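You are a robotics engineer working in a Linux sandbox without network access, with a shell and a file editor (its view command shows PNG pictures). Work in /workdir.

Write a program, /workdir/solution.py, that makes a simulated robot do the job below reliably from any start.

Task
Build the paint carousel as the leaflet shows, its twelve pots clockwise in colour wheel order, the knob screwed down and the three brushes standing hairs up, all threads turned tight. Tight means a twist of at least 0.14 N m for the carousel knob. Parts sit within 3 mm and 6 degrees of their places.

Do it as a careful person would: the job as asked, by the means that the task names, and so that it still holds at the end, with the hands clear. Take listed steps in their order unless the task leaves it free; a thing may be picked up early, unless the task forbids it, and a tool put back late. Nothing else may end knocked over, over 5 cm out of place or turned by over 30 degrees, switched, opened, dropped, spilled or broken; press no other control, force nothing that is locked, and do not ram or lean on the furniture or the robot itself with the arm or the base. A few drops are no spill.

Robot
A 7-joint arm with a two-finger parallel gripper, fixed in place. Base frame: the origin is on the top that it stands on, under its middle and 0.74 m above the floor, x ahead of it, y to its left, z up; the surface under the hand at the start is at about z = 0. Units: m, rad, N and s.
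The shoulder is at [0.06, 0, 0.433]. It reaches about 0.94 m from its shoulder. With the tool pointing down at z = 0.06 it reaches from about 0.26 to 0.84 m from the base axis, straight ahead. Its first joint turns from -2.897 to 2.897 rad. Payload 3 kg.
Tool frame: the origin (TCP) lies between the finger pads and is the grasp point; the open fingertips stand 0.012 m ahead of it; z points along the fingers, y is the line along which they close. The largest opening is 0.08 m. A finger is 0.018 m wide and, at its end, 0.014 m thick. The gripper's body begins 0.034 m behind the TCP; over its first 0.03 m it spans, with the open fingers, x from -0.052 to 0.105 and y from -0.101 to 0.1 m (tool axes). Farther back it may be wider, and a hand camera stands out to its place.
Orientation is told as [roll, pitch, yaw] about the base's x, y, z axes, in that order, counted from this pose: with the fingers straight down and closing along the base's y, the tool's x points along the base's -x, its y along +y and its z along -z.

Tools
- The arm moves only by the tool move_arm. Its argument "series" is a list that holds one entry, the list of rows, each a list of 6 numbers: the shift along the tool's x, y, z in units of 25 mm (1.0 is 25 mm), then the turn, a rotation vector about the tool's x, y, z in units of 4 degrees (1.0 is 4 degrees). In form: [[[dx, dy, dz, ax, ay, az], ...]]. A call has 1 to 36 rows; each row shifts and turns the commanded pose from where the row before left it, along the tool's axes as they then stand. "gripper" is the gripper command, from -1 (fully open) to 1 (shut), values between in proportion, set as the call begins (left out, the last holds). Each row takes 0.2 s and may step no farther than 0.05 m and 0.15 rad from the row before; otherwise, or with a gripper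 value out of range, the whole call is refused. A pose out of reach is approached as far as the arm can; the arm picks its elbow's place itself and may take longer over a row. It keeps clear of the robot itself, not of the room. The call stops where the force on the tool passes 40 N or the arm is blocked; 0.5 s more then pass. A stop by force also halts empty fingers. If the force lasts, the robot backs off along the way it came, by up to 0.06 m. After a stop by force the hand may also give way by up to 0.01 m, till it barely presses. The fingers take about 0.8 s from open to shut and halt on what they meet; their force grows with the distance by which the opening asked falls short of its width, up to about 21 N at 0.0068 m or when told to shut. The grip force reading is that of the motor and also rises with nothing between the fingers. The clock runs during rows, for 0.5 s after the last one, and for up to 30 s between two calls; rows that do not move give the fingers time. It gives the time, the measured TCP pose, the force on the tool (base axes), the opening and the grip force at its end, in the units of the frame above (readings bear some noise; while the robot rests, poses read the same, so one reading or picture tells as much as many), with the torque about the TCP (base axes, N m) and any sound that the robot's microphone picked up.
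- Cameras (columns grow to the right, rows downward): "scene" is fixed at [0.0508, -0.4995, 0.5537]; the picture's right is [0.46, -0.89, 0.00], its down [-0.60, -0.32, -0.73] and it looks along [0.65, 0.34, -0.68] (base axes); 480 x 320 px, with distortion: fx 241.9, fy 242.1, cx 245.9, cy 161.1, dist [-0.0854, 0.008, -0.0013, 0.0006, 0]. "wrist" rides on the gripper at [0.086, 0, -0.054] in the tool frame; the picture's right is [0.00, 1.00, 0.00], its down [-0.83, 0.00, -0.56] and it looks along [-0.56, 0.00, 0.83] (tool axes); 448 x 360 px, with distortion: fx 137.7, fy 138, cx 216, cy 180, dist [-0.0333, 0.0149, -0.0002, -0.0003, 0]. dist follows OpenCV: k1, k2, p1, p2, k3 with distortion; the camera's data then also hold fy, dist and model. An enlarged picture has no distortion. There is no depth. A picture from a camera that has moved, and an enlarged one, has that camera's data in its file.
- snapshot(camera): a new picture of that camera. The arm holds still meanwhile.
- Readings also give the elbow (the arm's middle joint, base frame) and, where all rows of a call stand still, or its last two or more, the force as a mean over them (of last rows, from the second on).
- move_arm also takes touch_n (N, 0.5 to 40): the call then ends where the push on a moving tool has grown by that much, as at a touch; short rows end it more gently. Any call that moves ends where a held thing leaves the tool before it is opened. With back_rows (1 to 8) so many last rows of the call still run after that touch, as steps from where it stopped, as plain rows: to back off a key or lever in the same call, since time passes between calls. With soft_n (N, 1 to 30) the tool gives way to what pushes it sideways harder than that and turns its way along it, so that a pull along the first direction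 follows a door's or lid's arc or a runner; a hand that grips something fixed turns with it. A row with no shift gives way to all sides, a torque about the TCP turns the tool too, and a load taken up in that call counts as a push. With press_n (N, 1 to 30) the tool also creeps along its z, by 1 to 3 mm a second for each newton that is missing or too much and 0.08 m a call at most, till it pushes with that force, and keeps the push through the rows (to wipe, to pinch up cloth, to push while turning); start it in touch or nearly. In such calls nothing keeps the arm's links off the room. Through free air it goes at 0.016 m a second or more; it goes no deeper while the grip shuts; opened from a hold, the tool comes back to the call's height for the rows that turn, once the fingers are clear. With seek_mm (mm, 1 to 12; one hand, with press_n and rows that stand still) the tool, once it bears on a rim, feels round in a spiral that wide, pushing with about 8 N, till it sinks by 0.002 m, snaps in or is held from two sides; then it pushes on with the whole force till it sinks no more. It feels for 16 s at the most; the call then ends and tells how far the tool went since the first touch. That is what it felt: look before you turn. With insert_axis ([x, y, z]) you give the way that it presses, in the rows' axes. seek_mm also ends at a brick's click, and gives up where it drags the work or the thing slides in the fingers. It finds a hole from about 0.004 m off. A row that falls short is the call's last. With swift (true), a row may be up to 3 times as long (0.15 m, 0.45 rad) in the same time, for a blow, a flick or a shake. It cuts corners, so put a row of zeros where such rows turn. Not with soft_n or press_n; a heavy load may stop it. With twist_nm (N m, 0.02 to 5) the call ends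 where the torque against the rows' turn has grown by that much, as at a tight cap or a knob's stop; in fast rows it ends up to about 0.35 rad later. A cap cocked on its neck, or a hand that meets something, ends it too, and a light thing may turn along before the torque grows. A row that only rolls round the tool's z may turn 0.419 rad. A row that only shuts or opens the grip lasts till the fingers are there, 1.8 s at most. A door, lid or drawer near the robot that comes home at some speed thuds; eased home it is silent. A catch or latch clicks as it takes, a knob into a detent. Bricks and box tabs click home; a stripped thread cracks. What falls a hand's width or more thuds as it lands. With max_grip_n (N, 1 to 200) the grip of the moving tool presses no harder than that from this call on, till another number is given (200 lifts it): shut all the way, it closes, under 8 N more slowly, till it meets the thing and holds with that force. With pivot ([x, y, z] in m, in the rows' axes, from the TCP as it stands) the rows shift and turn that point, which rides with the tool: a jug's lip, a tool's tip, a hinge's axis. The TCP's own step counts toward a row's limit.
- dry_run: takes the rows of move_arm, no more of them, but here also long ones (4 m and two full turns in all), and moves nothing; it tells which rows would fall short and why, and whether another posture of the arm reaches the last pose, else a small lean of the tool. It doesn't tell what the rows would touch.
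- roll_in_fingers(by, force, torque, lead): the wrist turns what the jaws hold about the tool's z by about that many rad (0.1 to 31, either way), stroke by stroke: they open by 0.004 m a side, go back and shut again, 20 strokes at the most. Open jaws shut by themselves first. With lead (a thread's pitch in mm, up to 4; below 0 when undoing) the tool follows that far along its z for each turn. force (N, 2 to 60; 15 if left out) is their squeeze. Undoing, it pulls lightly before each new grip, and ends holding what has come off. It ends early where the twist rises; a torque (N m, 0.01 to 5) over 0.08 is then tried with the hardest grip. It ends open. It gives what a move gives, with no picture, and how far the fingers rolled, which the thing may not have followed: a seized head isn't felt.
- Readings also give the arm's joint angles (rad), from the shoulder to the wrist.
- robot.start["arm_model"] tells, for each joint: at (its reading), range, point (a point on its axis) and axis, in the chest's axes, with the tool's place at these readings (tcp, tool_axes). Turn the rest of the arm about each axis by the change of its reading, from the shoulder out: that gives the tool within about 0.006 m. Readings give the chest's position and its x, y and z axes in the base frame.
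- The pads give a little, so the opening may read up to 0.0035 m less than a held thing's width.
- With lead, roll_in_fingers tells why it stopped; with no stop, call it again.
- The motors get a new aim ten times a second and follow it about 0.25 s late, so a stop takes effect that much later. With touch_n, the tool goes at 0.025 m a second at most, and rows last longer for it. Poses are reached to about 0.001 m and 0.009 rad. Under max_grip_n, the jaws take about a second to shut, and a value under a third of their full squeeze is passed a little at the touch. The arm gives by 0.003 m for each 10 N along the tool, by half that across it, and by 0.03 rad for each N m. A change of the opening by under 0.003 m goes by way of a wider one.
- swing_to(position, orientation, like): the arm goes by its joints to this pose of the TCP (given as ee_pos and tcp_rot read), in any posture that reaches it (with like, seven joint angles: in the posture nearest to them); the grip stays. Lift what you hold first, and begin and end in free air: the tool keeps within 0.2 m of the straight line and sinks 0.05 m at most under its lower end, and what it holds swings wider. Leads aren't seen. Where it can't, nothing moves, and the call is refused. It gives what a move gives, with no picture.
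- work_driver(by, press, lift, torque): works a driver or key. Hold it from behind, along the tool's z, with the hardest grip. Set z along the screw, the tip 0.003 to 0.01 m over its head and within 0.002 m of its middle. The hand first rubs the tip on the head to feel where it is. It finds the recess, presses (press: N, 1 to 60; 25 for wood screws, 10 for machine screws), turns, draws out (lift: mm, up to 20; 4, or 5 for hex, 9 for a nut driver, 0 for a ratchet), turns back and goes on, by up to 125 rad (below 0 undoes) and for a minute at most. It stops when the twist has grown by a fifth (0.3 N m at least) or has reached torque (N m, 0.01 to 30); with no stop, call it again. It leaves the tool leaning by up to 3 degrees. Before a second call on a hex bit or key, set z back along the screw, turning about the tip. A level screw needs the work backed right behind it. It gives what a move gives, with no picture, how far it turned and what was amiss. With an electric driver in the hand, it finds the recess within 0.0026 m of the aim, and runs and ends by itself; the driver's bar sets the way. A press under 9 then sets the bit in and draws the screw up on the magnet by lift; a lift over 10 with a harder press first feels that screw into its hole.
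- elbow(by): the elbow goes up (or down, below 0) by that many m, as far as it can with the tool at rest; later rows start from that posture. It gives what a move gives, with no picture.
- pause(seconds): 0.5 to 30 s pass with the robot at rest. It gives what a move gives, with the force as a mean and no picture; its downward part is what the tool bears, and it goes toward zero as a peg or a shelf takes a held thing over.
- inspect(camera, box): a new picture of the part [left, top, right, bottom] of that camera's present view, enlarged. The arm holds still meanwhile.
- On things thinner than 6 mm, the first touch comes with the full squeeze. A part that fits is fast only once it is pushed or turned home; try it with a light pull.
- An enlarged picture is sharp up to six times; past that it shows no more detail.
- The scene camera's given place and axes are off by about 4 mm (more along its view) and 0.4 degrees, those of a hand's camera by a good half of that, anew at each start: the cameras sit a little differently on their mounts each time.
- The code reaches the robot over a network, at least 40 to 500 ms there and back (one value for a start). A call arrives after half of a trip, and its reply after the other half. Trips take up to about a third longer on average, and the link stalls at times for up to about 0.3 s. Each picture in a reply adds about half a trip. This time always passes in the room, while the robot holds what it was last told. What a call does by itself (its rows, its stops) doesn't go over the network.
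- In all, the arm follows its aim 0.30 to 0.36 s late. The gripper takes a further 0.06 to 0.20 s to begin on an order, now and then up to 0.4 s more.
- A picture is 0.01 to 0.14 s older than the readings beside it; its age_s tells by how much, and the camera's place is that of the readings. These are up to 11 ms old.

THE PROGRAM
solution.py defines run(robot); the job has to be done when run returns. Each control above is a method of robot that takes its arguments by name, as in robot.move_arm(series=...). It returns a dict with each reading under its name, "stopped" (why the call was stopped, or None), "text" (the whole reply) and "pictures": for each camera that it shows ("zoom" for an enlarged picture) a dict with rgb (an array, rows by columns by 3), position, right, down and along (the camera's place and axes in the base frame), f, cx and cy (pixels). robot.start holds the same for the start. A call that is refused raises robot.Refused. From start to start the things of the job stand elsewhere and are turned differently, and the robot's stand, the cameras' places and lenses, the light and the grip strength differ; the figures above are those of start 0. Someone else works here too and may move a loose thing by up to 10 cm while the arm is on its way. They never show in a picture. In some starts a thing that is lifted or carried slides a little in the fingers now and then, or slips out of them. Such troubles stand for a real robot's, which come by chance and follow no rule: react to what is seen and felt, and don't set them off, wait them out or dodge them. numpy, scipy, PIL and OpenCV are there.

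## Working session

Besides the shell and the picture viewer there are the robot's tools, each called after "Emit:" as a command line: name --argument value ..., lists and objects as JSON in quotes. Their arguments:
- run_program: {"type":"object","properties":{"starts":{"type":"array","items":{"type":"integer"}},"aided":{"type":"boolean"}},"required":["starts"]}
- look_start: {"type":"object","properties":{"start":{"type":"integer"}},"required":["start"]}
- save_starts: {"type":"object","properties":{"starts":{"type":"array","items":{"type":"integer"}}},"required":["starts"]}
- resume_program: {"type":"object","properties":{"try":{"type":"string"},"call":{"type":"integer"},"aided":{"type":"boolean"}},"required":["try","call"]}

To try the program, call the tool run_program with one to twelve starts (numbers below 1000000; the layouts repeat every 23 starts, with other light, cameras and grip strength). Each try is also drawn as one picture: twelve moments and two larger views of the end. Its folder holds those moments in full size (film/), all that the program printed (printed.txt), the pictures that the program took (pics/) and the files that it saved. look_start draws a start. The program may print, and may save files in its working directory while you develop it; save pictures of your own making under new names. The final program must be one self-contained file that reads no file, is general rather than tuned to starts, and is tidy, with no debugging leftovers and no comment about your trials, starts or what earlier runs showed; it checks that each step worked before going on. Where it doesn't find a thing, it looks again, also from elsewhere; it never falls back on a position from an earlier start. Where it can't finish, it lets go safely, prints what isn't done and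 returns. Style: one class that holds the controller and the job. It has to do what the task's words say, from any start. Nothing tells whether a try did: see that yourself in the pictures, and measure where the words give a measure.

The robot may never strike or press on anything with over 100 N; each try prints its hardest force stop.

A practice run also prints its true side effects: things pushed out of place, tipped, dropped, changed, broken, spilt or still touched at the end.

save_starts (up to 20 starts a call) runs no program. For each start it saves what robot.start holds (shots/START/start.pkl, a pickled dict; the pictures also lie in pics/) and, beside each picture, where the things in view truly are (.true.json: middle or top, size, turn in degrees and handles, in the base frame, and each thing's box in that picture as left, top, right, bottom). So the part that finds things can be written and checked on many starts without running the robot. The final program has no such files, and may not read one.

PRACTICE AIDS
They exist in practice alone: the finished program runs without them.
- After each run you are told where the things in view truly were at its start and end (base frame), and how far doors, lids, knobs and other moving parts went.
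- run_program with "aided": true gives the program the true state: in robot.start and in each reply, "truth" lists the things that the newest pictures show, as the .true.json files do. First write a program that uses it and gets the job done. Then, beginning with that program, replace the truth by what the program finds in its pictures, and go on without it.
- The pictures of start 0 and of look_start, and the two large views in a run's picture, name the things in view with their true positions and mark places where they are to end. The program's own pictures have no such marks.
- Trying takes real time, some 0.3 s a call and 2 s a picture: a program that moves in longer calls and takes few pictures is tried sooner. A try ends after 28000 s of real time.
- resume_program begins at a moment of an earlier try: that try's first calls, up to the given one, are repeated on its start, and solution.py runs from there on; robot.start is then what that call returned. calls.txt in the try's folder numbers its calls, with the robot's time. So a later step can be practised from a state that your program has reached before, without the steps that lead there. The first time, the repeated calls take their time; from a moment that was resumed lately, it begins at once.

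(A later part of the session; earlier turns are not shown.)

```bash
cd /workdir; cat src/30_sight.py src/45_search.py
```

```text
    # ------------------------------------------------------------ seeing

    def make_view(self, picture):
        """A picture with its colours set by the table's, and what the hand hides in it."""
        rgb = picture["rgb"].astype(np.float32) + 1
        self.balance(rgb)
        axes = np.array([picture["right"], picture["down"], picture["along"]])
        view = Record(rgb=cv2.GaussianBlur(rgb * self.gain, (0, 0), .8), f=picture["f"],
                      centre=np.array([picture["cx"], picture["cy"]]),
                      position=np.array(picture["position"]),
                      axes=Rotation.from_matrix(axes).as_matrix(), range=np.inf)
        view.clear = np.zeros(rgb.shape[:2], np.uint8)
        view.clear[2:-2, 2:-2] = 1
        view.clear[np.arange(len(rgb)) > view.centre[1] + .72 * view.f] = 0
        tool = view.axes.T @ CAMERA_AXES
        fingers = (finger_points(self.opening) - CAMERA) @ tool.T + view.position
        for finger in np.split(fingers, 2):
            self.hide(view, finger, .0015 if self.lens.any() else .007)
        return view

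    def balance(self, rgb):
        """Follows the camera's exposure and cast by the colour of the green table."""
        pixels = rgb[::4, ::4].reshape(-1, 3)
        pixels = pixels[(pixels[:, 1] > 25) & (pixels.max(1) < 250)]
        tint = np.log(pixels[:, [0, 2]] / pixels[:, 1:2])
        if self.tint is None:
            green = tint[(tint[:, 0] < -.08) & (tint[:, 1] < 0) & (tint[:, 0] > -.7)]
            self.tint = np.median(green, 0)
        guess = self.tint
        for _ in range(3):
            table = np.linalg.norm(tint - guess, axis=1) < .1
            if table.sum() < rgb.size / 48 * .04:
                return
            guess = np.median(tint[table], 0)
        if np.linalg.norm(guess - self.tint) < .15:
            self.gain = TABLE_RGB / np.median(pixels[table], 0)

    def hide(self, view, points, margin=0.):
        """Marks the outline of these points as hidden in a view, unless they lie beyond its range."""
        eye, axes = self.eye(view)
        depth = (points - eye) @ axes[2]
        if depth.min() > .005 and np.linalg.norm(points - eye, axis=1).min() < view.range:
            hull = cv2.convexHull(np.int32(np.clip(self.project(view, points), -5000, 5000)))
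            cv2.fillConvexPoly(view.clear, hull, 0)
            cv2.polylines(view.clear, [hull], True, 0, 1 + int(2 * margin * view.f / depth.mean()))

    def eye(self, view, lens=None):
        """A view's true place and axes, given the camera's offset on its mount."""
        lens = self.lens if lens is None else lens
        return (view.position + lens[:3] @ view.axes,
                Rotation.from_rotvec(lens[3:]).as_matrix() @ view.axes)

    def project(self, view, points, lens=None):
        eye, axes = self.eye(view, lens)
        local = (points - eye) @ axes.T
        return local[..., :2] / np.maximum(local[..., 2:], 1e-3) * view.f + view.centre

    def chart(self, views, height, low, high, cell):
        """The views laid together on a level plane, as hue, saturation and value."""
        size = tuple(int(n) for n in np.ceil((np.asarray(high) - low) / cell))
        x, y = np.meshgrid(*[np.float32(low[k] + cell * np.arange(size[k])) for k in (0, 1)])
        total, weights = np.zeros(x.shape + (3,), np.float32), np.zeros_like(x)
        for view in views:
            eye, axes = self.eye(view)
            pinhole = np.array([[view.f, 0, view.centre[0]], [0, view.f, view.centre[1]], [0, 0, 1]])
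            plane = axes @ np.c_[[cell, 0, 0], [0, cell, 0], np.r_[low, height] - eye]
            laid = cv2.warpPerspective(np.dstack([view.rgb, np.float32(view.clear)]), pinhole @ plane,
                                       size, flags=cv2.INTER_LINEAR | cv2.WARP_INVERSE_MAP)
            dx, dy, dz = x - eye[0], y - eye[1], height - eye[2]
            ahead = dx * axes[2, 0] + dy * axes[2, 1] + dz * axes[2, 2] > 0
            weight = np.float32((laid[..., 3] > .99) * ahead * (view.f / (dx**2 + dy**2 + dz**2))**2)
            total += laid[..., :3] * weight[..., None]
            weights += weight
        seen = weights > 0
        rgb = np.where(seen[..., None], total / np.maximum(weights, 1e-6)[..., None], TABLE_RGB)
        return Record(rgb=rgb, hsv=cv2.cvtColor(rgb, cv2.COLOR_RGB2HSV), seen=seen, xy=np.dstack([x, y]))

    def map_room(self, views):
        """Finds the table's edges and the leaflet; walls stand at the edges behind it and to its left."""
        chart = self.chart(views, 0, (-.7, -1.2), (1.3, 1.2), .004)
        green = cv2.morphologyEx(np.uint8(is_table(chart.rgb) & chart.seen), cv2.MORPH_OPEN, np.ones((7, 7)))
        _, labels, stats, _ = cv2.connectedComponentsWithStats(green)
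        points = chart.xy[labels == 1 + np.argmax(stats[1:, cv2.CC_STAT_AREA])]
        centre, size, angle = cv2.minAreaRect(points)
        self.table = box_planes(np.array(centre), np.radians(angle), np.array(size) / 2, 0, 0)[2:]
        self.bounds = points.min(0) - .02, points.max(0) + .02
        paper = colour_match(chart.hsv, ((0, 360), (0, .17), (125, 400))) * self.on_table(chart.xy, .02)
        paper = cv2.morphologyEx(np.uint8(paper > .5), cv2.MORPH_CLOSE, np.ones((5, 5)))
        paper = cv2.morphologyEx(paper, cv2.MORPH_OPEN, np.ones((3, 3)))
        _, labels, stats, _ = cv2.connectedComponentsWithStats(paper)
        sheet = chart.xy[labels == 1 + np.argmax(stats[1:, cv2.CC_STAT_AREA])]
        long_sides = self.table[int(size[0] > size[1])::2]
        rear = min(long_sides, key=lambda edge: edge[3] - edge[:2] @ sheet.mean(0))
        back, along = rear[:2], np.array([-rear[1], rear[0]])
        depth = sheet @ back
        front = np.percentile(depth, .5)
        ends = np.percentile(sheet[depth < front + .03] @ along, [.5, 99.5])
        self.leaflet = Record(middle=back * front + along * ends.mean(), back=back, along=along,
                              half=(LEAFLET.width + abs(LEAFLET.width - np.ptp(ends))) / 2)
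        side = max(self.table, key=lambda edge: edge[:2] @ along)
        self.walls = [edge + [0, 0, 0, .002] for edge in (rear, side)]

    def on_table(self, xy, margin=0.):
        return (xy @ self.table[:, :2].T - self.table[:, 3] < -margin).all(-1)

    def open_ground(self, xy):
        """Where on the table a loose thing can be."""
        offset = xy - self.leaflet.middle
        behind = ((offset @ self.leaflet.back > -.005)
                  & (np.abs(offset @ self.leaflet.along) < self.leaflet.half))
        under = ((xy > np.add(STAND.low[:2], .003)) & (xy < np.subtract(STAND.high[:2], .003))).all(-1)
        return self.on_table(xy, .005) & ~behind & ~under

    def find_rack(self, views):
        """Finds the brush rack, if all of it shows, and the brushes that stand in it."""
        cell = .003
        chart = self.chart(views, RACK.top, *self.bounds, cell)
        match, unseen = colour_match(chart.hsv, RACK.colour), np.float32(~chart.seen)
        ground, best = self.open_ground(chart.xy), (0, None, None)
        if self.rack:
            ground &= np.linalg.norm(chart.xy - self.rack.xy, axis=-1) < .13
            if self.parts["turntable"].xy is not None:
                ground &= np.linalg.norm(chart.xy - self.parts["turntable"].xy, axis=-1) > .15
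        grid = np.stack(np.meshgrid(*[np.arange(-32, 33) * cell] * 2), -1)
        for angle in np.radians(np.arange(0, 180, 4)):
            local = np.abs(grid @ np.c_[heading(angle), heading(angle + np.pi / 2)])
            inside = (local < [.066, .017]).all(-1)
            around = (local < [.088, .042]).all(-1) & (local > [.072, .027]).any(-1)
            response = cv2.filter2D(match, -1, np.float32(inside / inside.sum() - around / around.sum()))
            whole = cv2.filter2D(unseen, -1, np.float32(inside | around)) < .5
            _, score, _, (i, j) = cv2.minMaxLoc(response * ground * whole)
            if score > best[0]:
                best = score, chart.xy[j, i].astype(float), angle
        score, xy, angle = best
        if score < (.8 if self.rack else .55):
            return
        holes = np.outer([-1, 0, 1], RACK.pitch * heading(angle))
        upright = changed(self.brushes[0], z=SHAPES["brush"].rest, tilt=0.)
        found = [self.sharpen(views, changed(upright, xy=xy + hole), .022) for hole in holes]
        shifts = [brush.xy - xy - hole for brush, hole in zip(found, holes) if brush]
        self.rack = Record(xy=xy + np.median(shifts or [0], 0), angle=angle)
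        racked = [brush for brush in self.brushes if brush.state == "loose" and brush.z == upright.z]
        racked += [brush for brush in self.brushes if brush.state == "lost"]
        for brush, k in zip(racked, sorted(range(3), key=lambda k: found[k] is None)):
            brush.home = self.rack.xy + holes[k]
            if found[k]:
                self.adopt(brush, found[k])
            elif brush.state == "loose" or brush.xy is None:
                brush.state, brush.xy = "lost", brush.home

    def find_parts(self, views, parts, bounds=None, least=.25):
        """Shares the discs seen in these views out among standing parts: {name: xy} of those that show."""
        if not parts:
            return {}
        cell, charts, responses = .002, {}, []
        for part in parts:
            radius, height = part.shape.face
            height += part.z
            if height not in charts:
                charts[height] = self.chart(views, height, *(bounds or self.bounds), cell)
            chart = charts[height]
            responses.append(disc_response(colour_match(chart.hsv, part.colour), radius, cell))
        ground = self.open_ground(chart.xy)
        if self.rack:
            rack = box_planes(self.rack.xy, self.rack.angle, RACK.half, 0, 0)[2:]
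            ground &= (chart.xy @ rack[:, :2].T - rack[:, 3]).max(-1) > .004
        known = ("loose",) if parts[0].state == "mounted" else ("loose", "mounted")
        for other in self.parts.values():
            if other.state in known and all(other is not part for part in parts):
                ground &= np.linalg.norm(chart.xy - other.xy, axis=-1) > other.shape.face[0] + .005
        responses = np.array(responses) * ground
        spots = peaks(responses.max(0), len(parts) + 8, .034 / cell)
        spots = [(slice(max(j - 5, 0), j + 6), slice(max(i - 5, 0), i + 6)) for i, j in spots]
        scores = np.array([[response[spot].max() for spot in spots] for response in responses])
        found = {}
        for k, n in zip(*linear_sum_assignment(-scores)):
            if scores[k, n] > least:
                best = np.argmax(responses[k][spots[n]])
                found[parts[k].name] = chart.xy[spots[n]].reshape(-1, 2)[best].astype(float)
        return found

    def blobs(self, views, part, height, bounds, cell=.002):
        """Middles and long directions of the patches that have a part's colour, the likeliest first."""
        chart, form = self.chart(views, height, *bounds, cell), part.shape
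        colour = HANDLE.colour if part.kind == "brush" else part.colour
        mask = np.uint8((colour_match(chart.hsv, colour) > .5) & self.on_table(chart.xy))
        for operation, size in ((cv2.MORPH_CLOSE, .004), (cv2.MORPH_OPEN, .004),
                                (cv2.MORPH_CLOSE, min(form.height / 2, .024))):
            mask = cv2.morphologyEx(mask, operation, np.ones((int(size / cell) | 1,) * 2))
        count, labels = cv2.connectedComponents(mask)
        found = []
        for label in range(1, count):
            points = chart.xy[labels == label].astype(float)
            share = len(points) * cell**2 / (form.radius * max(1.4 * form.height, 3 * form.radius))
            if .2 < share < 6:
                middle, long_axis = points.mean(0), np.linalg.eigh(np.cov(points.T))[1][:, 1]
                cost = abs(np.log(share)) + (0 if part.xy is None else 3 * np.linalg.norm(middle - part.xy))
                found.append(Record(xy=middle, angle=np.arctan2(*long_axis[::-1]), cost=cost))
        return sorted(found, key=lambda blob: blob.cost)

    # ------------------------------------------------------------ looking for parts

    def survey(self, radius=.35):
        """Sweeps the camera over the table from high up."""
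        def station(side):
            return np.r_[WAIST + radius * heading(side), .5, side, .08]

        def reach(pose):
            if not self.walls:
                return self.follow(self.arc(self.pose, pose, .04))
            route = self.plan_travel(pose)
            with suppress(RuntimeError):
                if route:
                    self.travel(pose, route)
                    return True
            return False

        self.follow(self.within_reach(self.line(self.pose, np.r_[self.tcp[:2], .44, self.pose[3:]]))[0])
        views = []
        for direction in (-1, 1):
            side = 0 if direction < 0 else .45
            while abs(side) < 1.9:
                if not reach(station(side)):
                    break
                for box in ([0, 0, 448, 360], [122, 0, 310, 151], [142, 118, 290, 237]):
                    views.append(self.make_view(self.robot.inspect(camera="wrist", box=box)["pictures"]["zoom"]))
                green = is_table(views[-3].rgb[60:225])
                if (green[:, 250:] if direction > 0 else green[:, :182]).mean() < .04:
                    break
                side += direction * .45
        return views

    def find_all(self, views):
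        """Finds the rack and all parts as they stand before the work begins."""
        self.rack = None
        for part in self.parts.values():
            part.state, part.xy = "lost", None
        self.find_rack(views)
        parts = [part for part in self.parts.values() if part.kind != "brush"]
        for large in (True, False):
            group = [part for part in parts if (part.shape.radius > .027) == large]
            for name, xy in self.find_parts(views, group).items():
                guess = changed(self.parts[name], xy=xy)
                self.adopt(self.parts[name], name != "foot" and self.sharpen(views, guess) or guess)

    def get_bearings(self, attempt):
        """Maps the table, calibrates the camera, and maps it again with the calibrated camera."""
        views = self.survey((.35, .42)[attempt % 2])
        self.map_room(views)
        self.find_all(views)
        if "lost" in (self.foot.state, self.parts["block"].state) or not self.rack:
            raise RuntimeError("the foot, the brush block or the rack was not found")
        self.calibrate(.4 / attempt)
        self.map_room(views)
        self.fit_leaflet(views)
        self.find_all(views)
        if self.foot.state == "loose":
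            self.foot.state = "mounted"

    def sits(self, part, xy, z, tolerance=.0025):
        """Looks at a place from the side, if need be from two; True if the part stands there."""
        form, turn = part.shape, self.pose[3] - bearing(self.pose)
        tolerance = .012 if part.kind == "brush" else tolerance
        for turn in (None, turn + (1.5 if turn < .8 else -1.5)):
            self.look_down(xy, z + form.height + .15 + form.radius / 2, 0, .12, turn)
            view = self.snap(np.r_[xy, z + form.face[1]], form.radius + .025)
            found = self.locate([view], [changed(part, xy=xy, z=z, tilt=0.)], tolerance + .004, part.kind == "brush")
            if found and np.linalg.norm(found.xy - xy) < tolerance:
                return not self.is_overturned(view, found)
        return False

    def floors(self, part, xy):
        """The heights at which a part may rest at a place."""
        away = np.linalg.norm(xy - self.foot.xy)
        if self.parts["turntable"].state == "mounted" and away < SHAPES["turntable"].radius:
            return [POCKETS.rim, POCKETS.floor]
        if away < self.foot.shape.radius:
            return [.012, .018]
        return [0.] if part.kind == "brush" else sorted({0., part.shape.rest})

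    def examine(self, part, xy):
        """Looks at a patch of a part's colour from above and from the side; True if it is that part."""
        def guesses(tilt):
            count = 1 if tilt % np.pi == 0 else 2 if brush else 24
            shift = brush * (form.height - HANDLE.length) / 2 * np.sin(tilt)
            return [changed(part, xy=xy + shift * heading(facing), z=z, tilt=tilt, facing=facing)
                    for facing in blobs[0].angle + np.arange(count) * 2 * np.pi / count for z in floors]

        form, floors, brush, views = part.shape, self.floors(part, xy), part.kind == "brush", []
        level, size = floors[0] + min(form.radius, form.height / 2), max(form.radius, form.height * .6) + .025
        for back, lean in ((0, .35), (.11, 0)):
            self.look_down(xy, level + .12 + size, lean, back)
            views.append(self.snap(np.r_[xy, level], size))
            self.hide_others(views[-1], part)
            if not back:
                blobs = self.blobs(views, changed(part, xy=xy), level, (xy - size, xy + size), .001)
                if not blobs:
                    return False
                xy = blobs[0].xy
        fits = [self.locate(views, guesses(tilt), .012, True) for tilt in [0.] * (not brush) + [*form.tilts]]
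        found = max(filter(None, fits), key=lambda fit: fit.score, default=None)
        if not found or part.kind == "knob" and found.score < .5:
            return False
        self.adopt(part, found)
        if form.printed and part.tilt > 1:
            self.tell_ends(part)
        elif not part.tilt and self.is_overturned(views[0], part):
            part.tilt = np.pi
        return True

    def tell_ends(self, part):
        """Finds out which end of a lying part is its top, by a look at one end or else at the other."""
        ends = [changed(part), changed(part, tilt=np.pi - part.tilt, facing=part.facing + np.pi)]
        for guess, other in (ends, ends[::-1]):
            with suppress(RuntimeError):
                self.look_down(part.xy, part.z + .17, 0, .11, .8 + wrap(guess.facing + np.pi - bearing(part.xy) - .8))
                view = self.snap(np.r_[part.xy, part.z + part.shape.radius], part.shape.height + .01)
                return self.adopt(part, other if self.is_overturned(view, guess) else guess)

    def is_overturned(self, view, part):
        """Whether the end taken for a part's top shows blank, though its top bears letters or holes."""
        (turn, shift), (radius, height) = part_frame(part), part.shape.face
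        eye = (self.eye(view)[0] - shift) @ turn - [0, 0, height]
        if not part.shape.printed or eye[2] < .3 * np.linalg.norm(eye):
            return False
        face = np.vstack([circle([0, 0, height], radius * share, np.arange(60) * np.pi / 30)
                          for share in np.linspace(.35, .8, 8)]) @ turn.T + shift
        shades = cv2.remap(view.rgb.sum(2), np.float32(self.project(view, face))[None], None, cv2.INTER_LINEAR)
        return np.mean(np.abs(np.log(shades / np.median(shades))) > .2) < .03

    def find(self, part):
        """Looks for a lost part: where it may have settled, round its last place, then all over the table."""
        near = part.home if part.xy is None else part.xy
        for xy, z, state in self.berths(part) if near is not None else ():
            if np.linalg.norm(xy - near) < .03 and self.sits(part, xy, z):
                self.adopt(part, changed(part, xy=xy, z=z, tilt=0.))
                part.state = state
                return
        for attempt in range(2 * (near is None), 4):
            if attempt < 2:
                self.look_down(near, .33, .35 * (1 - attempt), .12 * attempt, (None, 2.5)[attempt])
                views = [self.snap(), self.snap(np.r_[near, 0], .17)]
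            else:
                views = self.survey((.35, .45)[attempt - 2])
            if part.kind == "brush" and (part.z == part.shape.rest or attempt == 3):
                self.find_rack(views)
                if part.state != "lost":
                    return
            for view in views:
                self.hide_others(view, part)
            for blob in self.blobs(views, part, min(part.shape.radius, .02), self.bounds)[:4]:
                with suppress(RuntimeError):
                    if self.examine(part, blob.xy):
                        return
        raise RuntimeError(f"the {part.name} is nowhere to be seen")

    def find_peg(self, washer):
        """Looks for the bare peg of a fallen washer, which may have knocked it aside."""
        home, peg = washer.home, Record(name="peg", state="loose", z=0., shape=PEG, colour=RACK.colour)
        self.look_down(home, .3)
        found = self.find_parts([self.snap(np.r_[home, 0], .13)], [peg], (home - .15, home + .15), .5)
        if found or np.linalg.norm(washer.xy - home) < washer.shape.radius + PEG.radius - .002:
            washer.home = found.get("peg")

    def berths(self, part):
        """The holes and pegs that a part can drop into or onto: (xy, z, the state it then has)."""
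        places = [] if part.home is None else [(part.home, part.shape.rest, "loose")]
        if part.kind == "brush" and self.holes is not None:
            places += [(xy, BRUSH_HOLES.floor, "mounted") for xy in self.holes]
        elif part.kind == "pot" and self.pockets is not None:
            places.append((self.pockets[list(WHEEL).index(part.name)], POCKETS.floor, "mounted"))
        elif part.kind in SEATS and part.kind != "knob":
            places.append((self.foot.xy, SEATS[part.kind], "mounted"))
        return places
```

```bash
cd /workdir; cat src/50_move.py
```

```text
    # ------------------------------------------------------------ moving

    def read(self, reading):
        """Takes in the robot's reply; notices when the held part has left the hand."""
        self.reading = reading
        self.tcp, self.joints = np.array(reading["ee_pos"]), np.array(reading["joint angles"])
        self.axes = Rotation.from_euler("xyz", reading["tcp_rot"]).as_matrix() @ TOOL_DOWN
        about = bearing(self.tcp) - self.joints[4] - self.joints[6]
        yaw = about + wrap(np.arctan2(-self.axes[0, 1], self.axes[1, 1]) - about)
        self.pose = np.r_[self.tcp, yaw, np.arctan2(self.axes[2, 0], -self.axes[2, 2])]
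        self.opening = reading["gripper_width"]
        if self.held and self.opening < max(self.held.shape.grip[0], .005):
            part, self.held = self.held, None
            part.state, part.xy, part.z, part.tilt = "lost", self.tcp[:2], 0., 0.
            raise RuntimeError(f"the {part.name} slipped out of the fingers")
        return reading

    def follow(self, poses, **options):
        """Runs the tool through the poses; False if it was stopped."""
        poses = np.vstack([self.line(start, end, .045) for start, end in zip([self.pose, *poses], poses)])
        for first in range(0, len(poses), 35):
            rows, place, axes = [], self.tcp, self.axes
            for pose in poses[first:first + 35]:
                goal = tool_axes(pose[3], pose[4])
                turn = Rotation.from_matrix(axes.T @ goal).as_rotvec(degrees=True)
                rows.append([float(n) for n in (*((pose[:3] - place) @ axes / .025), *(turn / 4))])
                place, axes = pose[:3], goal
            if self.read(self.robot.move_arm(series=[rows + [[0.] * 6]], **options))["stopped"]:
                return False
            if np.linalg.norm(self.tcp - place) > .012:
                return False
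        return True

    @staticmethod
    def line(start, end, step=.025):
        """Poses on the straight way from start (left out) to end."""
        count = max(np.linalg.norm(end[:3] - start[:3]) / step, np.linalg.norm(end[3:] - start[3:]) / .12, 1)
        return np.linspace(start, end, int(np.ceil(count)) + 1)[1:]

    @staticmethod
    def arc(start, end, step=.025, bulge=0.):
        """Poses on a way that curves round the arm's base, bulging outward by so much."""
        polar = [np.r_[np.linalg.norm(pose[:2] - WAIST), bearing(pose), pose[2:]] for pose in (start, end)]
        change = polar[1] - polar[0]
        length = np.linalg.norm([abs(change[0]) + 3 * abs(bulge), change[1] * max(polar[0][0], polar[1][0]),
                                 change[2]])
        count = int(np.ceil(max(length / step, np.linalg.norm(change[3:]) / .11, 1)))
        way = np.linspace(*polar, count + 1)[1:]
        way[:, 0] += bulge * np.sin(np.linspace(0, np.pi, count + 1)[1:])
        return np.c_[WAIST + way[:, :1] * heading(way[:, 1]), way[:, 2:]]

    def go(self, pose):
        if not self.follow(self.line(self.pose, pose)):
            raise RuntimeError("the arm was held up")

    def feel(self, pose, step=.005, force=4.):
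        """Moves slowly and stops at a touch; False if there was one."""
        return self.follow(self.line(self.pose, pose, step), touch_n=force)

    def settle(self, pose):
        """Takes out the arm's small errors at a pose."""
        for _ in range(2):
            if np.linalg.norm(self.tcp - pose[:3]) > .0008:
                self.follow(self.line(self.pose, pose))

    def seek(self):
        """Presses the held part down and feels round till it sinks."""
        self.read(self.robot.move_arm(series=[[[0.] * 6] * 3], press_n=7, seek_mm=3,
                                      insert_axis=(-self.axes[2]).tolist()))

    def set_jaws(self, opening):
        """Opens the jaws to a width; 0 shuts them hard."""
        command = float(np.clip(1 - 2 * opening / JAW_SPAN, -1, 1))
        self.read(self.robot.move_arm(series=[[[0.] * 6] * 3], gripper=command))

    def swing(self, pose, joints):
        """Goes to a pose in the given posture, by the joints, if that way is clear."""
        way = np.linspace(self.joints, joints, 16)
        tcp, tool, _, _ = self.forward(way)
        if self.hand_gaps(tcp, tool, self.opening, self.load()).min() < .02 or self.arm_gaps(way).min() < .01:
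            return False
        turn = Rotation.from_matrix(tool_axes(pose[3], pose[4]) @ TOOL_DOWN).as_euler("xyz")
        try:
            reading = self.robot.swing_to(position=pose[:3].tolist(), orientation=turn.tolist(),
                                          like=joints.tolist())
        except self.robot.Refused:
            return False
        self.read(self.robot.pause(seconds=.5))
        return not reading["stopped"]

    def within_reach(self, poses):
        """As inverse, after shifting the poses that it misses toward the middle of the arm's range."""
        def solve(poses):
            joints, reached = self.inverse(poses)
            return joints, reached & (self.arm_gaps(joints)[:, :len(STAND_COLUMNS)].min(1) > .01)

        poses = poses.copy()
        joints, reached = solve(poses)
        step = .012 * heading(bearing(poses)) * np.sign(.55 - np.linalg.norm(poses[:, :2] - WAIST, axis=1))[:, None]
        for count in range(1, 12):
            missed = np.flatnonzero(~reached)
            if len(missed):
                shifted = poses[missed] + np.c_[count * step[missed], np.zeros((len(missed), 3))]
                postures, better = solve(shifted)
                poses[missed[better]], joints[missed[better]] = shifted[better], postures[better]
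                reached[missed] = better
        return poses, joints, reached

    def plan_travel(self, goal):
        """The lowest safe way to a pose: the legs up, across and down and the posture after the second; or None."""
        load, start = self.load(), self.pose
        local = np.vstack([HAND, finger_points(self.opening)] + ([] if load is None else [load]))
        hang = max(-(local @ tool_axes(0., pose[4]).T)[:, 2].min() for pose in (start, goal))
        far = np.linalg.norm(goal[:2] - start[:2]) > .02 or np.abs(goal[3:] - start[3:]).max() > .1
        levels = np.arange(.075 + hang if far else min(start[2], goal[2]), .56, .025)

        def roomy(gaps, margin):
            return np.all(gaps >= np.minimum(gaps[[0, -1]].min(0) - .002, margin))

        for margin, bulge in ((.025, 0), (.025, -.06), (.025, .06), (.02, -.15), (.008, 0)):
            for level in levels:
                ends = [np.r_[pose[:2], max(level, pose[2]), pose[3:]] for pose in (start, goal)]
                legs = [self.line(start, ends[0]), self.arc(*ends, bulge=bulge), self.line(ends[1], goal)]
                across = slice(len(legs[0]) - 1, -len(legs[2]))
                if not roomy(self.pose_gaps(np.vstack(legs)[across], self.opening, load), margin):
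                    continue
                way, joints, reached = self.within_reach(np.vstack(legs))
                if not reached[across.start + 3 if margin < .01 else 0:].all():
                    continue
                gaps = np.c_[self.pose_gaps(way, self.opening, load), self.arm_gaps(joints)]
                between = np.vstack([start] + [self.line(*pair, .02) for pair in zip([start, *way], [*way, goal])])
                if (gaps[across][-1].min() > MIN_GAP and roomy(gaps[across], margin) and roomy(gaps, margin / 3)
                        and roomy(self.pose_gaps(between, self.opening, load), margin / 4)):
                    return np.split(way, [across.start + 1, across.stop]), joints[across][-1]
        return None

    def travel(self, goal, route=None):
        """Goes up, across and down to a pose."""
        route = route or self.plan_travel(goal) or self.detour(goal)
        if not route:
            raise RuntimeError("there is no clear way for the arm")
        (up, across, down), posture = route
        if up[-1, 2] > self.tcp[2] + .002 and not self.follow(up):
            raise RuntimeError("the arm was held up")
        arrived = self.follow(across)
        if self.reading["stopped"] and np.linalg.norm(self.reading["ft_force"]) > 10:
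            raise RuntimeError("the arm met something on its way")
        arrived &= np.abs(self.pose[3:] - goal[3:]).max() < .04
        if not arrived or np.abs(self.joints - posture).max() > .45:
            if not self.swing(across[-1], posture) and not arrived:
                raise RuntimeError("the arm cannot get there")
        if np.linalg.norm(self.tcp - goal[:3]) > .002 and not self.follow(down):
            raise RuntimeError("the arm was held up")

    def detour(self, goal):
        """Goes out over the middle of the table and turns the hand there; returns the route on to the goal."""
        side = bearing(np.mean(self.bounds, 0))
        for pose in (self.pose, goal):
            stop = np.r_[WAIST + .45 * heading(side), .4, side + pose[3] - bearing(pose), pose[4]]
            route = self.plan_travel(stop)
            if route:
                self.travel(stop, route)
        return self.plan_travel(goal)

    def look_down(self, xy, height, lean=.35, back=0., turn=None):
        """Puts the camera over a place, or back from it, at this height or as near to that as is safe."""
        side = bearing(xy)
        turns = np.arange(-1.75, 3.4, .25)
        wish = self.pose[3] - bearing(self.pose) if turn is None else turn
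        yaws = side + turns[np.argsort(np.abs(turns - wish))][:None if turn is None else 5]
        inward = heading(side) * np.sign(.55 - np.linalg.norm(xy - WAIST))
        options = sorted(((rise, shift) for rise in np.arange(0, .55 - height, .04) for shift in (0, .04, .08, .12)),
                         key=lambda option: option[0] + 2 * option[1])
        blocked = 0
        for rise, shift in options:
            camera = np.c_[xy + shift * inward - back * heading(yaws), height + rise + 0 * yaws]
            poses = np.c_[camera - tool_axes(yaws, lean) @ CAMERA, yaws, lean + 0 * yaws]
            ahead = np.arctan2(np.sum((xy - camera[:, :2]) * heading(yaws), 1), min(height - .04, .15) + rise)
            poses = poses[(ahead + lean < .8) & (self.pose_gaps(poses, self.opening, self.load()).min(1) > .025)]
            if len(poses):
                joints, reached = self.inverse(poses)
                poses = poses[reached & (joints[:, 5] > .1) & (self.arm_gaps(joints).min(1) > .025)]
            for pose in poses[::4] if blocked < 6 else ():
                route = self.plan_travel(pose)
                if route:
                    return self.travel(pose, route)
                blocked += 1
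        raise RuntimeError("the camera cannot get a view from above")

    # ------------------------------------------------------------ planning grips

    def way_out(self, pose, opening, load, lift, skip):
        """Poses that lead from a pose up into free air: a lift, maybe a step aside, then up."""
        local = np.vstack([HAND, finger_points(opening)] + ([] if load is None else [load]))
        clear = max(.068 - (local @ tool_axes(0., pose[4]).T)[:, 2].min(), pose[2] + lift + .03)
        asides = [np.zeros(2)] + [distance * heading(pose[3] + k * np.pi / 4)
                                  for distance in (.02, .045, .08, .12) for k in (4, 0, 3, 5, 1, 7, 2, 6)]
        best = None
        for aside in asides:
            for rise in (lift, lift + .02)[:1 + aside.any()]:
                corners = [pose + np.r_[0, 0, rise, 0, 0], pose + np.r_[aside, rise, 0, 0],
                           np.r_[pose[:2] + aside, clear, pose[3:]]]
                above = np.r_[corners[2][:2], max(clear, .26), pose[3:]]
                way = np.vstack([corners[:1], self.line(corners[0], corners[1], .012),
                                 self.line(corners[1], above, .018)])
                gap = self.pose_gaps(way, opening, load, skip).min()
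                if gap > MIN_GAP and (best is None or gap > best[0] + .002):
                    best = gap, corners if aside.any() else corners[2:]
            if best and best[0] > min(.008, self.pose_gaps(pose[None], opening, None, skip).min() - .002):
                break

    def wriggle_out(self, start, opening, load, skip):
        """As way_out, for the tightest places: searches in small shifts and turns, the roomiest first."""
        unit = np.array([.005, .005, .005, .035, .035])
        moves = np.mgrid[-1:2, -1:2, :2, -1:2, -1:2].reshape(5, -1).T
        moves = moves[np.abs(moves).sum(1) <= 2]
        ways, front = {(0,) * 5: [start]}, [(0., (0,) * 5)]
        for _ in range(70):
            parents = [front.pop()[1] for _ in front[:4]]
            children = {child: parent for parent in parents for child in map(tuple, parent + moves)
                        if child not in ways}
            if not children:
                break
            cells = list(children)
            poses = start + unit * cells
            gaps = self.pose_gaps(poses, opening, load, skip).min(1)
            joints, reached = self.inverse(poses)
            gaps = np.minimum(gaps, self.arm_gaps(joints).min(1)) * reached
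            scores = np.minimum(gaps, .02) + .15 * np.linalg.norm(poses[:, :3] - start[:3], axis=1)
            ways.update({cell: ways[children[cell]] + [pose] for cell, pose in zip(cells, poses)})
            front = sorted(front + [(scores[k], cells[k]) for k in np.flatnonzero(gaps > MIN_GAP)])
            best = np.argmax(scores * (gaps > .012))
            if gaps[best] > .012 and self.leads_up([poses[best]], opening, load, skip):
                return ways[cells[best]]
        return None

    def grips(self, part, hold, xy, z, step=.087):
        """The clear poses in which the hand can hold a part at a place, as (cost, pose), best first."""
        side = bearing(xy)
        turns = np.arange(-1.85, 3.5, step) if hold.yaw is None else .8 + wrap(hold.yaw - side - .8)
        poses = grip_poses(part.shape, hold, xy, z, side + turns)
        gaps = self.pose_gaps(poses, hold.opening, skip=[part.name])
        poses, gaps = poses[gaps.min(1) > MIN_GAP], gaps[gaps.min(1) > MIN_GAP]
        if not len(poses) or abs(poses[0, 4]) > 1.65:
            return []
        joints, reached = self.inverse(poses)
        gaps = np.c_[gaps, self.arm_gaps(joints).min(1)]
        slack = np.minimum(joints - self.model["range"][:, 0], self.model["range"][:, 1] - joints).min(1)
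        costs = ((np.maximum(.018 - gaps, 0) / .01)**2).sum(1) + np.maximum(.35 - slack, 0) * 3
        costs += .05 * np.abs(poses[:, 3] - side - self.pose[3] + bearing(self.pose)) + .1 * np.abs(joints[:, 4])
        return [(costs[k], poses[k]) for k in np.argsort(costs) if reached[k] and gaps[k].min() > MIN_GAP]

    def plan_reach(self, part, hold, xy, z):
        """The best way for the hand to take a part from a place, or to leave it there; None if there is none."""
        form, skip = part.shape, [part.name]
        opening, load = hold.opening, self.load_points(part, hold)
        on_post = z > .02 and np.linalg.norm(xy - self.foot.xy) < .025
        lift = POST.top + .012 - z if on_post else max(form.free, .02 * (z > .02))
        for cost, pose in self.grips(part, hold, xy, z)[:12]:
            clear = max(lift, (load @ tool_axes(0., pose[4]).T)[:, 2].max() + .017)
            full = self.way_out(pose, 2 * form.grip[0], load, lift, skip)
            empty = full and self.way_out(pose, opening, None, clear, skip)
            if (empty and self.leads_up(full, 2 * form.grip[0], load, skip)
                    and self.leads_up(empty, opening, None, skip)):
                return Record(pose=pose, full=full, empty=empty, hold=hold, xy=xy, z=z, cost=cost)
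        return None

    def leads_up(self, corners, opening, load, skip):
        """Whether the arm can follow a way out, and go on from its end to a travelling height."""
        onward = self.line(corners[-1], np.r_[corners[-1][:2], max(corners[-1][2], .27), corners[-1][3:]])
        way, joints, reached = self.within_reach(np.vstack([*corners, onward]))
        return (reached.all() and np.allclose(way[:len(corners)], corners) and self.arm_gaps(joints).min() > MIN_GAP
                and self.pose_gaps(way[len(corners):], opening, load, skip).min() > MIN_GAP)

    @staticmethod
    def jaw_opening(part):
        return 2 * part.shape.grip[0] + (.012 if part.kind == "pot" else .016)

    def holds(self, part, leans):
        """The grips on a part as it stands or lies, best first, high enough for the fingertips."""
        form, floor = part.shape, part.z * (part.z > .02)
        options = [(lean, 0., 0.) for lean in leans]
        if part.tilt:
            options = [(lean, sign * part.tilt, 0.)
                       for sign in (1, -1) for lean in (.85, .72, .45, .25, 0, -.25, -.45, -.55)]
            options.sort(key=lambda option: abs(option[0] - option[1]) + (part.kind == "brush" and option[1] < 0))
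        elif part.z == 0 and form.radius < .02:
            spare = (JAW_SPAN - self.jaw_opening(part)) / 2
            options += [(lean, 0., sweep) for lean in leans for sweep in (spare, -spare)]
        for lean, tilt, sweep in options:
            turn, shift = stance(form, np.zeros(2), part.z, tilt)
            point = np.array([0, 0, form.grip[1] if np.cos(tilt) > -.5 else form.height - form.grip[1]])
            height = (shift + turn @ point)[2] - floor
            thin = height < .008
            tip = .012 * np.cos(lean) + .0095 * abs(np.sin(lean)) + (.0008 if thin else .0025)
            rise = max(tip - height, .004 * (abs(tilt) == np.pi / 2))
            if sweep and abs(lean) > .4:
                rise = max(rise, form.height - form.grip[1] + .002)
            hold = Record(offset=point + rise * turn[2], lean=lean - tilt, tilt=tilt, sweep=sweep,
                          yaw=part.facing + np.pi * (tilt < 0) if 0 < part.tilt < np.pi else None,
                          opening=self.jaw_opening(part) + 2 * abs(sweep))
            x, _, z = self.load_points(part, hold).T
            meets_palm = ((z < -.0335) & (x > -.054) & (x < .0205)).any()
            if not meets_palm and (not thin or abs(lean) < (.5 if tilt else .1)):
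                yield hold

    def plan_drop(self, part, hold, xy, z, tilt=0.):
        """The way to leave a part at a place, let go as low as the hand can take it; or None."""
        hold = changed(hold, tilt=tilt, yaw=None, sweep=0., opening=self.jaw_opening(part))
        tips = (finger_points(0) @ tool_axes(0., hold.lean + tilt).T)[:, 2].min()
        lowest = max(z, .001 - tips - grip_poses(part.shape, hold, xy, 0, 0)[0, 2])
        highest = POST.shoulder - .008 if z > .02 and part.kind in SEATS else .01 * (z == 0)
        for height in np.arange(lowest, max(highest, lowest + .001), .004):
            plan = self.plan_reach(part, hold, xy, height)
            if plan:
                plan.cost += (height - z) * (60 if z else 300)
                return plan
        return None

    def plan_rest(self, part, hold, spots):
        """The way to leave a part at one of these spots: standing if it can be done, else lying."""
        tilts = (np.pi / 2, -np.pi / 2)
        tilts = tilts + (1.2, -1.2) if part.kind == "brush" else (0., .2, -.2, .35, -.35) + tilts
        for tilt in tilts:
            for xy in spots:
                plan = self.plan_drop(part, hold, xy, 0, tilt)
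                if plan:
                    plan.cost += 6 * abs(tilt)
                    return plan
        return None

    def plan_move(self, part, leans, plan_leaving):
        """The way to take a part with the grip that also suits its leaving; or None."""
        best = None
        for rank, hold in enumerate(self.holds(part, leans)):
            handicap = 6 + .03 * rank if hold.sweep else .4 * rank
            if best and best[0] < handicap:
                break
            take = self.plan_reach(part, hold, part.xy, part.z)
            leave = take and (best is None or take.cost + handicap < best[0]) and plan_leaving(hold)
            if leave and (best is None or take.cost + leave.cost + handicap < best[0]):
                best = take.cost + leave.cost + handicap, take

    def plan_tight(self, part, plan_leaving):
        """As plan_move, for a part so hemmed in that the hand has to wriggle in and out."""
        form = part.shape
        grips = [(cost + bool(hold.sweep), pose, hold) for hold in self.holds(part, np.arange(-.6, 1.21, .05))
                 for cost, pose in self.grips(part, hold, part.xy, part.z, .044)[:1]]
        for cost, pose, hold in sorted(grips, key=lambda grip: grip[0])[:10]:
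            empty = self.wriggle_out(pose, hold.opening, None, [])
            full = empty and self.wriggle_out(pose + [0, 0, form.free if part.z else .003, 0, 0], 2 * form.grip[0],
                                              self.load_points(part, hold), [part.name])
            if full and plan_leaving(hold):
                return Record(pose=pose, full=full, empty=empty, hold=hold, cost=cost)
        return None

    def free_spots(self, part, near):
        """Places on the table with room for a part and the hand, best first."""
        grid = np.stack(np.meshgrid(*[np.arange(a, b, .02) for a, b in zip(*self.bounds)]), -1).reshape(-1, 2)
        radius, reach = max(part.shape.radius, part.shape.height / 2), np.linalg.norm(grid - WAIST, axis=1)
        grid = grid[self.open_ground(grid) & self.on_table(grid, radius + .06) & (reach > .3) & (reach < .72)
                    & (np.linalg.norm(grid - self.foot.xy, axis=1) > .21 + radius)]
        column = np.stack([np.c_[grid, np.full(len(grid), z)] for z in (.012, .08)], 1)
        room = self.gaps(column, radius + .06, [part.name]).min(1) + .06
        aloft = self.gaps(np.c_[grid, np.full(len(grid), .33)][:, None], .2, [part.name]).min(1)
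        cost = np.linalg.norm(grid - near, axis=1) - 6 * room - 3 * aloft - .1 * self.on_table(grid, .17)
        spots = []
        for xy in grid[np.argsort(cost)][:150]:
            if all(np.linalg.norm(xy - other) > .06 for other in spots):
                spots.append(xy)
        return spots[:6]
```

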